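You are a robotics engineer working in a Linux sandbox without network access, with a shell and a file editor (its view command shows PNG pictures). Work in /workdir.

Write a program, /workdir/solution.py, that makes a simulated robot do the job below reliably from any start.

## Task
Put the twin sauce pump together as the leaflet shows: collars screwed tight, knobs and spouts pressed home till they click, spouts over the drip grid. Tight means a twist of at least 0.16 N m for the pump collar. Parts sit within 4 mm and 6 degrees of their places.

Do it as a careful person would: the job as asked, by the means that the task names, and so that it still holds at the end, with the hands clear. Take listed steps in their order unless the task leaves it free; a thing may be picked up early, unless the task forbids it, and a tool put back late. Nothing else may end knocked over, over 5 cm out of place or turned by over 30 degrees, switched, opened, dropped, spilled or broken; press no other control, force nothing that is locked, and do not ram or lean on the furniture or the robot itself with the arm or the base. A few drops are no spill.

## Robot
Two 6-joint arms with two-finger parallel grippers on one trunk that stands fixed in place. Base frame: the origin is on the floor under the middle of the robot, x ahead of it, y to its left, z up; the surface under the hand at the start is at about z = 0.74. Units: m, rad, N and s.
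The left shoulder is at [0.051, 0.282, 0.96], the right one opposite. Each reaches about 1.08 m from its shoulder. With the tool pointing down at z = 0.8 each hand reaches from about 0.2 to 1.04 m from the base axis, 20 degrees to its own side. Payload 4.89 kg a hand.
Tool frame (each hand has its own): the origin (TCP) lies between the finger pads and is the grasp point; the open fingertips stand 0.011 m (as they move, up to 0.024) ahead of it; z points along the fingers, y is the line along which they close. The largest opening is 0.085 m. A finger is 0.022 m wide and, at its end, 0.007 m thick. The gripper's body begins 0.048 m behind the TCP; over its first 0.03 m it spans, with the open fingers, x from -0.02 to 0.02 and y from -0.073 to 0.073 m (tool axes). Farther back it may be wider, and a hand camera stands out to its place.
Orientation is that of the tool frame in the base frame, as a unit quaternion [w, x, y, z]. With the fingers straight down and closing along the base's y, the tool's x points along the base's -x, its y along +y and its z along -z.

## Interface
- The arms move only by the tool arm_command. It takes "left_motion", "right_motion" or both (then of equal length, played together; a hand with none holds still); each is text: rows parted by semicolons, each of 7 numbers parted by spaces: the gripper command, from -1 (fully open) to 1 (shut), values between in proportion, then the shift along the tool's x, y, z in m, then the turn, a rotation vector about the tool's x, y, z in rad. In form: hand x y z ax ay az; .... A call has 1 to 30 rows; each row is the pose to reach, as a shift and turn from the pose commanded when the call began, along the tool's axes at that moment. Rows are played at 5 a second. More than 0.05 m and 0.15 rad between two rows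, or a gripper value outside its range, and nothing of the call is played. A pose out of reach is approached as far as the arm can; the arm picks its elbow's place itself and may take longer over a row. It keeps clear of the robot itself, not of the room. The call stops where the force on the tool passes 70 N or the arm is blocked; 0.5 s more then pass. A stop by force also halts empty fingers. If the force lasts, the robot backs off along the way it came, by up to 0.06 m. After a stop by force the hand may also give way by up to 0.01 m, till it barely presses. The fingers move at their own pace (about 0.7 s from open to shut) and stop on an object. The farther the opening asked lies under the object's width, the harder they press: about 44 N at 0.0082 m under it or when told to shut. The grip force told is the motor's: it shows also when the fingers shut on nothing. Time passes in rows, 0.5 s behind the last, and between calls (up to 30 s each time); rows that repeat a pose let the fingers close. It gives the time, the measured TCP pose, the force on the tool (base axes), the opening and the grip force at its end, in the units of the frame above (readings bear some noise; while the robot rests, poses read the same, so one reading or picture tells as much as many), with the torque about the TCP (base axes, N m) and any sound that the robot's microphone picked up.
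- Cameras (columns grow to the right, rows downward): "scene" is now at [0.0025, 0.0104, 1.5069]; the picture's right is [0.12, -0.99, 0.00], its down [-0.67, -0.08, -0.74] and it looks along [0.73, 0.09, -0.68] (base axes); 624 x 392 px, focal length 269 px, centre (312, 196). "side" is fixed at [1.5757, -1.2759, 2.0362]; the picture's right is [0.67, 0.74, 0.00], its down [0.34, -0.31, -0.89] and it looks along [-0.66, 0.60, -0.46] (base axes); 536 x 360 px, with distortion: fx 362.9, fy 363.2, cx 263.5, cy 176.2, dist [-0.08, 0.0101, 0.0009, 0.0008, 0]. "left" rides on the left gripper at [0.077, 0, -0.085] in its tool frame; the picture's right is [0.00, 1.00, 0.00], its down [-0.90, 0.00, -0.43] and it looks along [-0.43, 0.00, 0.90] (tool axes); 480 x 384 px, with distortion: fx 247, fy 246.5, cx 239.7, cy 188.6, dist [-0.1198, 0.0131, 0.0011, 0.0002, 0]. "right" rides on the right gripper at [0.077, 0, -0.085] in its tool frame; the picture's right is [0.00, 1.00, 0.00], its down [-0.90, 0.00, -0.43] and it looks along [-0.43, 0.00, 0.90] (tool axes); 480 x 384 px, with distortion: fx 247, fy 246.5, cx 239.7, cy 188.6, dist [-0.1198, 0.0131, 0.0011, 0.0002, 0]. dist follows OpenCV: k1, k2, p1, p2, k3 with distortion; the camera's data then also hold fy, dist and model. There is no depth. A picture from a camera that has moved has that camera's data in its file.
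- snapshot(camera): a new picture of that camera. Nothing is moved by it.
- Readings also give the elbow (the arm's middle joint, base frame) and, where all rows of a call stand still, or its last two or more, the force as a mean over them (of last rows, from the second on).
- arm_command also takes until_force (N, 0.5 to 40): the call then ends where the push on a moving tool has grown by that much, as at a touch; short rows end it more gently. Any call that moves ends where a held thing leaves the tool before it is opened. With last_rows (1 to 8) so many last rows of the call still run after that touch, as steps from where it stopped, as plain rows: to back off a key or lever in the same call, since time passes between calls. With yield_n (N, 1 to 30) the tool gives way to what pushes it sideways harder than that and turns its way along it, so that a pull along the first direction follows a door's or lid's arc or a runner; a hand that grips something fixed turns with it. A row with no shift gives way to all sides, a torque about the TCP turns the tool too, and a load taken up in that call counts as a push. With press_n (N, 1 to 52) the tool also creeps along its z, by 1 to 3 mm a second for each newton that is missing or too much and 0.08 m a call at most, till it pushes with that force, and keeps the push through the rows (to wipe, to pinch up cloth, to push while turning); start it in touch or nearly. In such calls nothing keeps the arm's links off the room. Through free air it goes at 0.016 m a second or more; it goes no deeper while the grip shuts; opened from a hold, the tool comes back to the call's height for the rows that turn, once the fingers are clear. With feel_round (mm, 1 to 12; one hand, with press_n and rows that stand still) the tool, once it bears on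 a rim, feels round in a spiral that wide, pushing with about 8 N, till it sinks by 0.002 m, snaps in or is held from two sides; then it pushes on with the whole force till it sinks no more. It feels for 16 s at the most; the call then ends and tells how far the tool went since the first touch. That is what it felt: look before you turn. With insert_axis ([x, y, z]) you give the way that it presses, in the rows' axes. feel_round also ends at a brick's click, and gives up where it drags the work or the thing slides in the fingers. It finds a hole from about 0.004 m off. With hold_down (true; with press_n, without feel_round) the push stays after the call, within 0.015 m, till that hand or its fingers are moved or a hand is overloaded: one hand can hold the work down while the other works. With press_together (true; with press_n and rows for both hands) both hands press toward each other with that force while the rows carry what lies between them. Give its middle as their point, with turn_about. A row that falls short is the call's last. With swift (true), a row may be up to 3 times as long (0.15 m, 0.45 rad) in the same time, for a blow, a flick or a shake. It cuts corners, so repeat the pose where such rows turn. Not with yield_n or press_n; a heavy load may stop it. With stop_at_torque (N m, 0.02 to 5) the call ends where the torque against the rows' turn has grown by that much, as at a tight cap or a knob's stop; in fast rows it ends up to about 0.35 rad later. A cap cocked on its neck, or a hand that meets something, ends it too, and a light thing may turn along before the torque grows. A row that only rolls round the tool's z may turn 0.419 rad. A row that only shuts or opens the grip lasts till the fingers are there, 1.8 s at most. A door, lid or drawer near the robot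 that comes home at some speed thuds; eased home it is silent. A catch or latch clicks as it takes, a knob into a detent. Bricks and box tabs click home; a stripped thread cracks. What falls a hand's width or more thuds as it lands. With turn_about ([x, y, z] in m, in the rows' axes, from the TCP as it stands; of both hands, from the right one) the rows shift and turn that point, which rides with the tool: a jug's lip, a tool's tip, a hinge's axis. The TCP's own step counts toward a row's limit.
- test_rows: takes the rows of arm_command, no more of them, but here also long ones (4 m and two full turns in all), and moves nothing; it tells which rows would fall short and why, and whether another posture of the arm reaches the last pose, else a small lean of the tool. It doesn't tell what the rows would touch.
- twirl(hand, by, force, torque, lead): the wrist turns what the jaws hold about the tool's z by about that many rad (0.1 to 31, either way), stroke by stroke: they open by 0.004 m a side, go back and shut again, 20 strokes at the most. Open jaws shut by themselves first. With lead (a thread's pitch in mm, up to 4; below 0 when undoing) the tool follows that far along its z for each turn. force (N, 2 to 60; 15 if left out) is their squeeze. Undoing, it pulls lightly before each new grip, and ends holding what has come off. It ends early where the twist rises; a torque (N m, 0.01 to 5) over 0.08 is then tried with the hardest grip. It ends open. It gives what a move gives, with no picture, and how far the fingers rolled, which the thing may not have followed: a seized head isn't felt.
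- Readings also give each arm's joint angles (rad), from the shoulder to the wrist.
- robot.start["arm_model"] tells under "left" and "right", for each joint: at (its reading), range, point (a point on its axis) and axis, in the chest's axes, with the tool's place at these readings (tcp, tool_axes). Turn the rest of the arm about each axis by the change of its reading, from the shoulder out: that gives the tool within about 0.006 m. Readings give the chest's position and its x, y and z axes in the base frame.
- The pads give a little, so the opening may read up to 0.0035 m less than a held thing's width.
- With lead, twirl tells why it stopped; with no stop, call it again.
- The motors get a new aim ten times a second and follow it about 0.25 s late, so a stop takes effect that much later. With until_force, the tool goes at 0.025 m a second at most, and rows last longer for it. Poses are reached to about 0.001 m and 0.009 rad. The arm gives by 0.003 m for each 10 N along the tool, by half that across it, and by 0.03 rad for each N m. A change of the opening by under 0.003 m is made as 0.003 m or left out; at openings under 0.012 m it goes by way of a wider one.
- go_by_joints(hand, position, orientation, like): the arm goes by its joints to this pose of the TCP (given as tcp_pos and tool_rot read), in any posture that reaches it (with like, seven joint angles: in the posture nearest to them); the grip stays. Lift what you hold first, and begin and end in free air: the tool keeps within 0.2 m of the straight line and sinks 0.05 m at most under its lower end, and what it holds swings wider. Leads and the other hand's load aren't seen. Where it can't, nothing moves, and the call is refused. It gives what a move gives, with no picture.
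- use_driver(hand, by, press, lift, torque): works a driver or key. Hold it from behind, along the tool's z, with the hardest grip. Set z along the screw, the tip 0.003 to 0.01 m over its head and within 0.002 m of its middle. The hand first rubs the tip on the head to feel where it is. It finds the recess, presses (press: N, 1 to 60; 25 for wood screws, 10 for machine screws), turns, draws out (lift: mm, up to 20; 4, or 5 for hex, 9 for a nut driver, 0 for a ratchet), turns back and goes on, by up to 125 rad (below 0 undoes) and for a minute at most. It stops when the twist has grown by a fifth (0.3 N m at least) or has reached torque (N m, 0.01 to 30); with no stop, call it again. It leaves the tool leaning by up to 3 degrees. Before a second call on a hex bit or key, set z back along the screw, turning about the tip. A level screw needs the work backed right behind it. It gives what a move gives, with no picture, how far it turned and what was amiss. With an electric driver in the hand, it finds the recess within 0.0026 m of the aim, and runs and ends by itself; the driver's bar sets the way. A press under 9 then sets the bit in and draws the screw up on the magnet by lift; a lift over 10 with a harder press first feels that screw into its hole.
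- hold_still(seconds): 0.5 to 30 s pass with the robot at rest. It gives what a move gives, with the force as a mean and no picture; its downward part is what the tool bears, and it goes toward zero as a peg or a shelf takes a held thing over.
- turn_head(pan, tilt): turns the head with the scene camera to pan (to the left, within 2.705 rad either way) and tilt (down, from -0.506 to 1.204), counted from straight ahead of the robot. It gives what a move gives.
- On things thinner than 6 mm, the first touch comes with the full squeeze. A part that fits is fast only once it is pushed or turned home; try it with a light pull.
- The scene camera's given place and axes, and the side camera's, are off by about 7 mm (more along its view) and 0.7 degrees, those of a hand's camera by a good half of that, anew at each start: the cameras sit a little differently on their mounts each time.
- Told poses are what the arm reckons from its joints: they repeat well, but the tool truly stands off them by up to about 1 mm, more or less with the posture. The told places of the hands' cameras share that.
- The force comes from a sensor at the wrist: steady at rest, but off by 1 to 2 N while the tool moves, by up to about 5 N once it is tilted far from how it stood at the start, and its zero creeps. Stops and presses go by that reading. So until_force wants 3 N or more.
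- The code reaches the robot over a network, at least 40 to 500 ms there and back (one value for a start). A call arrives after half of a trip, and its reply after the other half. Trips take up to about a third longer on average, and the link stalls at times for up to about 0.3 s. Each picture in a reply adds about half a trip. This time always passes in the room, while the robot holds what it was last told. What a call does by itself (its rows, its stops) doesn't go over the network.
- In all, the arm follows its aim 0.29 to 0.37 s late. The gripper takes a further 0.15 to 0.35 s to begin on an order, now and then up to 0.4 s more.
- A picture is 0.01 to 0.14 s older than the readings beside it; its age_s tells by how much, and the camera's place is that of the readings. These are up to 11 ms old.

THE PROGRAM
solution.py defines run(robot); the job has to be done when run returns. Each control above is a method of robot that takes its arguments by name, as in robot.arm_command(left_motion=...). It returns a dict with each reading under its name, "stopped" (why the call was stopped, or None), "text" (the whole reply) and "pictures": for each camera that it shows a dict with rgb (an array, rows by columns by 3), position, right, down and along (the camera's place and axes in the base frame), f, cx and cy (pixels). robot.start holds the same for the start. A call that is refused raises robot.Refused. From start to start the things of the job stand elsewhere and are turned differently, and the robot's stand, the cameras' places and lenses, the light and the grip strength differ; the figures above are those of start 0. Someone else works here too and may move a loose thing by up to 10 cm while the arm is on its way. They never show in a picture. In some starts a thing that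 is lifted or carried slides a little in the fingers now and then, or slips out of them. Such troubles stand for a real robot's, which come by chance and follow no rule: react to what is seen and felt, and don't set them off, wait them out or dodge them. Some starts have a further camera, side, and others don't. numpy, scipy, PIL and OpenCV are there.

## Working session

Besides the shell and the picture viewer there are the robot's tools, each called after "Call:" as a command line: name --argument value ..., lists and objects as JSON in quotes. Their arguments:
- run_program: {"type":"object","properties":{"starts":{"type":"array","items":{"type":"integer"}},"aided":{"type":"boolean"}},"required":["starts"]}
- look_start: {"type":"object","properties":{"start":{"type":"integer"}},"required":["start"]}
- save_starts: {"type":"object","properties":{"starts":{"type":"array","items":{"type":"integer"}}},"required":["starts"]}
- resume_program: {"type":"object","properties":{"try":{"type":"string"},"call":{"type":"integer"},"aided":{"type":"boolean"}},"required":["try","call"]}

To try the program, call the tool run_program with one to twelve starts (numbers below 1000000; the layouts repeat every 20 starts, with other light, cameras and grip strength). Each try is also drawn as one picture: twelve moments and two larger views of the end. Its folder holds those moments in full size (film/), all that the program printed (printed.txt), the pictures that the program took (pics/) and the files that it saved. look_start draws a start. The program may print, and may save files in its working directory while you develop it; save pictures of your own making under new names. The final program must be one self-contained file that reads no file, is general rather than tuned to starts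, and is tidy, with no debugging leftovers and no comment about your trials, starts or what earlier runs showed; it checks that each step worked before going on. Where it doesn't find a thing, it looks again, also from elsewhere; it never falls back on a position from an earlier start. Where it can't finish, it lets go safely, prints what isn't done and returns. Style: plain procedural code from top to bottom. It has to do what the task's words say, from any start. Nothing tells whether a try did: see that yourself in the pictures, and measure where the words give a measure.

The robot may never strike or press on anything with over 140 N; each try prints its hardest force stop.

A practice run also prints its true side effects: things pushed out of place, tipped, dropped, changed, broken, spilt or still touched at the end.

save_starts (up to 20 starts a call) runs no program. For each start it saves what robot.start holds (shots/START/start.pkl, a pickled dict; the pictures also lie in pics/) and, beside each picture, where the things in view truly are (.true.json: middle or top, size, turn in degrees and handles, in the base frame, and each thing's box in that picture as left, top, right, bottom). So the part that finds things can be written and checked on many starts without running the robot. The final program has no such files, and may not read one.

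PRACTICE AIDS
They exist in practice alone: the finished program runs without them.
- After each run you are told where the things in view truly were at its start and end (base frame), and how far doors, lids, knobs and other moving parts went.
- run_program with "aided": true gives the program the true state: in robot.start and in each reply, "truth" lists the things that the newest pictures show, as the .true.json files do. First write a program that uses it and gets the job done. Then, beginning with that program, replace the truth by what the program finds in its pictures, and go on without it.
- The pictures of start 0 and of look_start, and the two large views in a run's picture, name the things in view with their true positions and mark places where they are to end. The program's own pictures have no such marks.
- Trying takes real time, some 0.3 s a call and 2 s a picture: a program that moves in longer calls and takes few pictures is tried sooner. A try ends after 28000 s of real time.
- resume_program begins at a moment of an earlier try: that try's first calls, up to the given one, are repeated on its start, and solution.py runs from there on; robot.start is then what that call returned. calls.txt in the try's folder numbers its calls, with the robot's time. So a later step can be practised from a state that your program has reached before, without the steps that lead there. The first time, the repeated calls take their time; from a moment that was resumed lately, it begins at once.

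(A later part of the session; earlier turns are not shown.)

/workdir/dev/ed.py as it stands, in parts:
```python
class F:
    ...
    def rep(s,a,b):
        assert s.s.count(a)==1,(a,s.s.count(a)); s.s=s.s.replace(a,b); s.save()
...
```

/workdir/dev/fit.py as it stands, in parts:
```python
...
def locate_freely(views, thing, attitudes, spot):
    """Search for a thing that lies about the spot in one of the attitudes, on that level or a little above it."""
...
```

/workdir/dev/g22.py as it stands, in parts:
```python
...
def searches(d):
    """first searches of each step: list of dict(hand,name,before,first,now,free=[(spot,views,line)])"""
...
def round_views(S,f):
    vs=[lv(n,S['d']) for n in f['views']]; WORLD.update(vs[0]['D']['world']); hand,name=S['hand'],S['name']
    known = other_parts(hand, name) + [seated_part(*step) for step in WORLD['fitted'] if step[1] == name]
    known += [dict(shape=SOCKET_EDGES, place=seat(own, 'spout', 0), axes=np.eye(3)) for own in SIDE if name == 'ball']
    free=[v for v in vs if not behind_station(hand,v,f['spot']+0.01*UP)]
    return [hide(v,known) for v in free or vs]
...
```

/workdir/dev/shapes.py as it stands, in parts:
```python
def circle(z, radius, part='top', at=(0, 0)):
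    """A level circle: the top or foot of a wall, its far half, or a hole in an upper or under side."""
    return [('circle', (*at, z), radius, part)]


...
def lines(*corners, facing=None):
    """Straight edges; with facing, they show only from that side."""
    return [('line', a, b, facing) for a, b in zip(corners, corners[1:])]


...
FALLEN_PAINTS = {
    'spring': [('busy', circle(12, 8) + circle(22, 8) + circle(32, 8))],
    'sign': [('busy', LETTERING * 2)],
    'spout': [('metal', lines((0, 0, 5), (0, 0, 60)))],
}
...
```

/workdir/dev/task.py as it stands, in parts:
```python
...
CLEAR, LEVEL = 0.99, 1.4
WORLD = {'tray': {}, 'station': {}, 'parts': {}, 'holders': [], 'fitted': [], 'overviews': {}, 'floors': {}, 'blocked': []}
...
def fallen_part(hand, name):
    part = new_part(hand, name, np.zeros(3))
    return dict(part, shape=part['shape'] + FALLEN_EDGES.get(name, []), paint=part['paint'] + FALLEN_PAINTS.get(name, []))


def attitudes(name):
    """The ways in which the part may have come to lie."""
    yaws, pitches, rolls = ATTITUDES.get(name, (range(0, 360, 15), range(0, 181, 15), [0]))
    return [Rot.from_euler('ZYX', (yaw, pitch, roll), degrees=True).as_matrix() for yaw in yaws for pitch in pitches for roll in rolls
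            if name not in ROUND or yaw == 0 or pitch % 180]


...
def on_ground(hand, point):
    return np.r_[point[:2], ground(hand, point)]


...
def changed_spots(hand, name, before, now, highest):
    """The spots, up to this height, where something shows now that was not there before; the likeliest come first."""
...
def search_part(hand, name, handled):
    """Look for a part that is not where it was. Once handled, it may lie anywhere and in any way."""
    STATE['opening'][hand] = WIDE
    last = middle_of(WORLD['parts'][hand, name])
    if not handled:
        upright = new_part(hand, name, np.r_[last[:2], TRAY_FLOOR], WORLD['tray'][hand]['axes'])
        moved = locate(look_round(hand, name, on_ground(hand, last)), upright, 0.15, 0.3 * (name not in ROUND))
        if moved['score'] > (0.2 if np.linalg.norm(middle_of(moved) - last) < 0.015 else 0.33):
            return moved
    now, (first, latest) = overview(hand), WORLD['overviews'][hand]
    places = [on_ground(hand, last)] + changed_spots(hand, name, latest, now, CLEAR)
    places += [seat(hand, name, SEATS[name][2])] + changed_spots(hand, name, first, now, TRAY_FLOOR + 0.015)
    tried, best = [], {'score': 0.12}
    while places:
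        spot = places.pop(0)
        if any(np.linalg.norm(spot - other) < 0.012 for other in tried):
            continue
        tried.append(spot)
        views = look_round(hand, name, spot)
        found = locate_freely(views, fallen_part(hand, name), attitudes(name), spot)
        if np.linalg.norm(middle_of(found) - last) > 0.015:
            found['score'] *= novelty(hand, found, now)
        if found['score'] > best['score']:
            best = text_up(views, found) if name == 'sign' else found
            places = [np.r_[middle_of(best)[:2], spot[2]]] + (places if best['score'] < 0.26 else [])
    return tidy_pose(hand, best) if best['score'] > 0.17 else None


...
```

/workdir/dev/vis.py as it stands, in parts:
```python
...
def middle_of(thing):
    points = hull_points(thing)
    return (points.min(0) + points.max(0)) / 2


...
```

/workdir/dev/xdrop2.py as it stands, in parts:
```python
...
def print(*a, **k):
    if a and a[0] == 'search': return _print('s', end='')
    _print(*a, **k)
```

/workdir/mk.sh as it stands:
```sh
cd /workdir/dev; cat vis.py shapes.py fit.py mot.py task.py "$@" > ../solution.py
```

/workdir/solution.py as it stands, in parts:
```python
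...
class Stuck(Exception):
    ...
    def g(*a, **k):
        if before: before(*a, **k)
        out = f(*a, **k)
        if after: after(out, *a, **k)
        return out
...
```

View /workdir/pics/a.png

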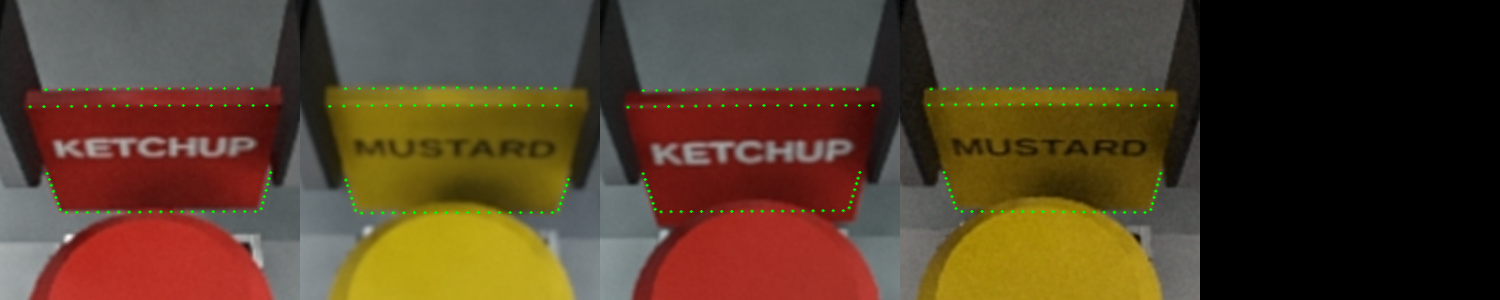

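```bash
cd /workdir/dev; cp task.py ../bak/task_w8a.py; cat ed.py; python3 - <<'E'
from ed import F
t=F('shapes.py')
t.rep("""    'spring': [('busy', circle(12, 8) + circle(22, 8) + circle(32, 8))],
""","""    'spring': [('busy', circle(12, 8) + circle(22, 8) + circle(32, 8))],
    'plunger': [('metal', lines((0, 0, 25), (0, 0, 90)))],
""")
t=F('task.py')
t.rep("""    places = [on_ground(hand, last)] + changed_spots(hand, name, latest, now, CLEAR)
    places += [seat""","""    places = changed_spots(hand, name, latest, now, CLEAR)
    places.insert(1, on_ground(hand, last))
    places += [seat""")
t.rep("(places if best['score'] < 0.26 else [])","(places if best['score'] < 0.26 or WORLD['blocked'] else [])")
E
cat > g37.py <<'E'
__name__='x'
exec(open('g22.py').read())
for d,h in (('031_start13','left'),('031_start10','right'),('031_start8','right'),('031_start9','right'),('031_start11','left'),('031_start12','right')):
    S=[s for s in searches('/workdir/runs/'+d) if s['name']=='plunger' and s['hand']==h]
    if not S: continue
    for f in S[0]['free'][:2]:
        vs=round_views(S[0],f)
        t=locate_freely(vs,fallen_part(h,'plunger'),attitudes('plunger'),f['spot'])
        print(d,np.round(middle_of(t),3),round(t['score'],2),'was',f['line'][40:140])
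E
python3 g37.py; python3 -c "import black" ; python3 -c "import autopep8"; python3 -c "import yapf"; python3 --version
```

```text
class F:
    def __init__(s,n): s.n=n; s.s=open('/workdir/dev/'+n).read()
    def rep(s,a,b):
        assert s.s.count(a)==1,(a,s.s.count(a)); s.s=s.s.replace(a,b); s.save()
    def func(s,name,new):
        import re
        m=re.search(r'^def '+name+r'\(.*?(?=^\S|\Z)',s.s[0:],re.S|re.M)
        i=s.s.index('def '+name+'(') if s.s.startswith('def '+name) else s.s.index('\ndef '+name+'(')+1
        m=re.search(r'\n(?=\S)',s.s[i:]); j=i+m.start()+1 if m else len(s.s)
        s.s=s.s[:i]+(new.strip('\n')+'\n\n\n' if new else '')+s.s[j:]; s.s=s.s.rstrip('\n')+'\n'; s.save()
    def save(s): open('/workdir/dev/'+s.n,'w').write(s.s)
031_start13 [0.925 0.346 0.759] 0.18 was mid [927.8 349.9 763.7] tilt 84 s 0.28 n 520 | true [0.864, 0.303, 0.755] yaw -14.0 tilt 96 z [0.733
031_start13 [0.925 0.347 0.759] 0.18 was mid [927.6 350.6 764. ] tilt 83 s 0.28 n 522 | true [0.864, 0.303, 0.755] yaw -14.0 tilt 96 z [0.733
031_start10 [ 0.939 -0.254  0.794] 0.2 was  4 mid [ 892.2 -263.9  762.2] tilt 87 s 0.37 n 411 | true [0.969, -0.247, 0.756] yaw -83.0 tilt 96 z
031_start10 [ 0.923 -0.255  0.791] 0.19 was  4 mid [ 892.2 -262.1  762. ] tilt 87 s 0.37 n 403 | true [0.969, -0.247, 0.756] yaw -83.0 tilt 96 z
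031_start8 [ 0.946 -0.274  0.798] 0.05 was  4 mid [ 944.1 -305.   793.7] tilt 161 s 0.02 n 548 | true [0.74, -0.263, 0.755] yaw -86.0 tilt 96 z
031_start8 [ 0.74  -0.259  0.759] 0.34 was  4 mid [ 739.5 -260.1  756.4] tilt 94 s 0.33 n 465 | true [0.74, -0.263, 0.755] yaw -86.0 tilt 96 z 
031_start9 [ 0.954 -0.222  0.775] 0.07 was  4 mid [ 949.8 -247.8  766. ] tilt 88 s 0.04 n 524 | true [0.722, -0.25, 0.757] yaw -96.0 tilt 98 z 
031_start9 [ 0.724 -0.253  0.759] 0.33 was  4 mid [ 723.2 -249.8  753. ] tilt 100 s 0.33 n 482 | true [0.722, -0.25, 0.757] yaw -96.0 tilt 98 z
031_start11 [0.959 0.318 0.772] 0.08 was mid [941.2 339.7 787.2] tilt 67 s 0.06 n 511 | true [0.687, 0.259, 0.755] yaw 61.0 tilt 96 z [0.729,
031_start11 [0.689 0.253 0.758] 0.27 was mid [688.3 258.7 752.9] tilt 96 s 0.29 n 498 | true [0.687, 0.259, 0.755] yaw 61.0 tilt 96 z [0.729,
031_start12 [ 0.91  -0.251  0.792] 0.34 was  4 mid [ 910.5 -251.4  791.8] tilt 0 s 0.45 n 520 | true [0.91, -0.252, 0.791] yaw -88.0 tilt 0 z [0
Python 3.13.15Traceback (most recent call last):
  File "<string>", line 1, in <module>
    import black
ModuleNotFoundError: No module named 'black'
Traceback (most recent call last):
  File "<string>", line 1, in <module>
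    import autopep8
ModuleNotFoundError: No module named 'autopep8'
Traceback (most recent call last):
  File "<string>", line 1, in <module>
    import yapf
ModuleNotFoundError: No module named 'yapf'
```

```bash
cd /workdir; sh mk.sh; awk 'length>120' solution.py | wc -l; awk 'length>140' solution.py | wc -l; wc solution.py; cat > dev/chk.py <<'E'
import ast,sys
src=open(sys.argv[1]).read(); T=ast.parse(src)
names=[n.id for n in ast.walk(T) if isinstance(n,ast.Name) and isinstance(n.ctx,ast.Load)]
top=[]
for n in T.body:
    if isinstance(n,(ast.FunctionDef,ast.ClassDef)): top.append(n.name)
    elif isinstance(n,ast.Assign): top+=[m.id for t in n.targets for m in ast.walk(t) if isinstance(m,ast.Name)]
print('unused top:',[t for t in top if t not in names])
print('dups:',[t for t in set(top) if top.count(t)>1])
import builtins
imported=[a.asname or a.name for n in T.body if isinstance(n,(ast.Import,ast.ImportFrom)) for a in n.names]
for f in T.body:
    if isinstance(f,ast.FunctionDef):
        st={n.id for n in ast.walk(f) if isinstance(n,ast.Name) and isinstance(n.ctx,ast.Store)}|{a.arg for a in ast.walk(f) if isinstance(a,ast.arg)}|{g.name for g in ast.walk(f) if isinstance(g,ast.FunctionDef) and g is not f}|{h.name for h in ast.walk(f) if isinstance(h,ast.ExceptHandler) and h.name}
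        ld={n.id for n in ast.walk(f) if isinstance(n,ast.Name) and isinstance(n.ctx,ast.Load)}
        if st-ld-{'_'}: print(f.name,'unused local',st-ld-{'_'})
        und=ld-st-set(top)-set(dir(builtins))-set(imported)
        if und: print(f.name,'undefined',und)
        sh=st&set(top)
        if sh: print(f.name,'shadows',sh)
print('no doc:',[f.name for f in T.body if isinstance(f,ast.FunctionDef) and not ast.get_docstring(f)])
if len(sys.argv)>2:
    def table(T):
        out={}
        for k,n in enumerate(T.body):
            if isinstance(n,ast.FunctionDef):
                if ast.get_docstring(n): n.body=n.body[1:]
                out[n.name]=ast.dump(n)
        return out
    a,b=table(T),table(ast.parse(open(sys.argv[2]).read()))
    print('changed:',[k for k in a if k in b and a[k]!=b[k]]); print('new:',[k for k in a if k not in b]); print('gone:',[k for k in b if k not in a])
E
python3 dev/chk.py solution.py; cp solution.py bak/sol_w8_before_tidy.py
```

```text
60
20
 1413  9220 70903 solution.py
unused top: ['run']
dups: []
freedom shadows {'shift'}
locate_freely shadows {'attitudes'}
move_hands shadows {'shift'}
no doc: ['turn', 'tool_pose', 'make_view', 'camera_pose', 'project', 'sample', 'middle_of', 'wall', 'rectangle', 'pipe', 'on_table', 'call', 'look', 'reading', 'where', 'yaw_of', 'move', 'set_jaws', 'new_part', 'fallen_part', 'park', 'on_station', 'gap_between_trays', 'seat', 'seated_part', 'other_parts', 'on_ground', 'behind_station', 'stands', 'holds', 'foot_height', 'tool_over_seat', 'see_station', 'let_go', 'in_place', 'assemble', 'run']
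```

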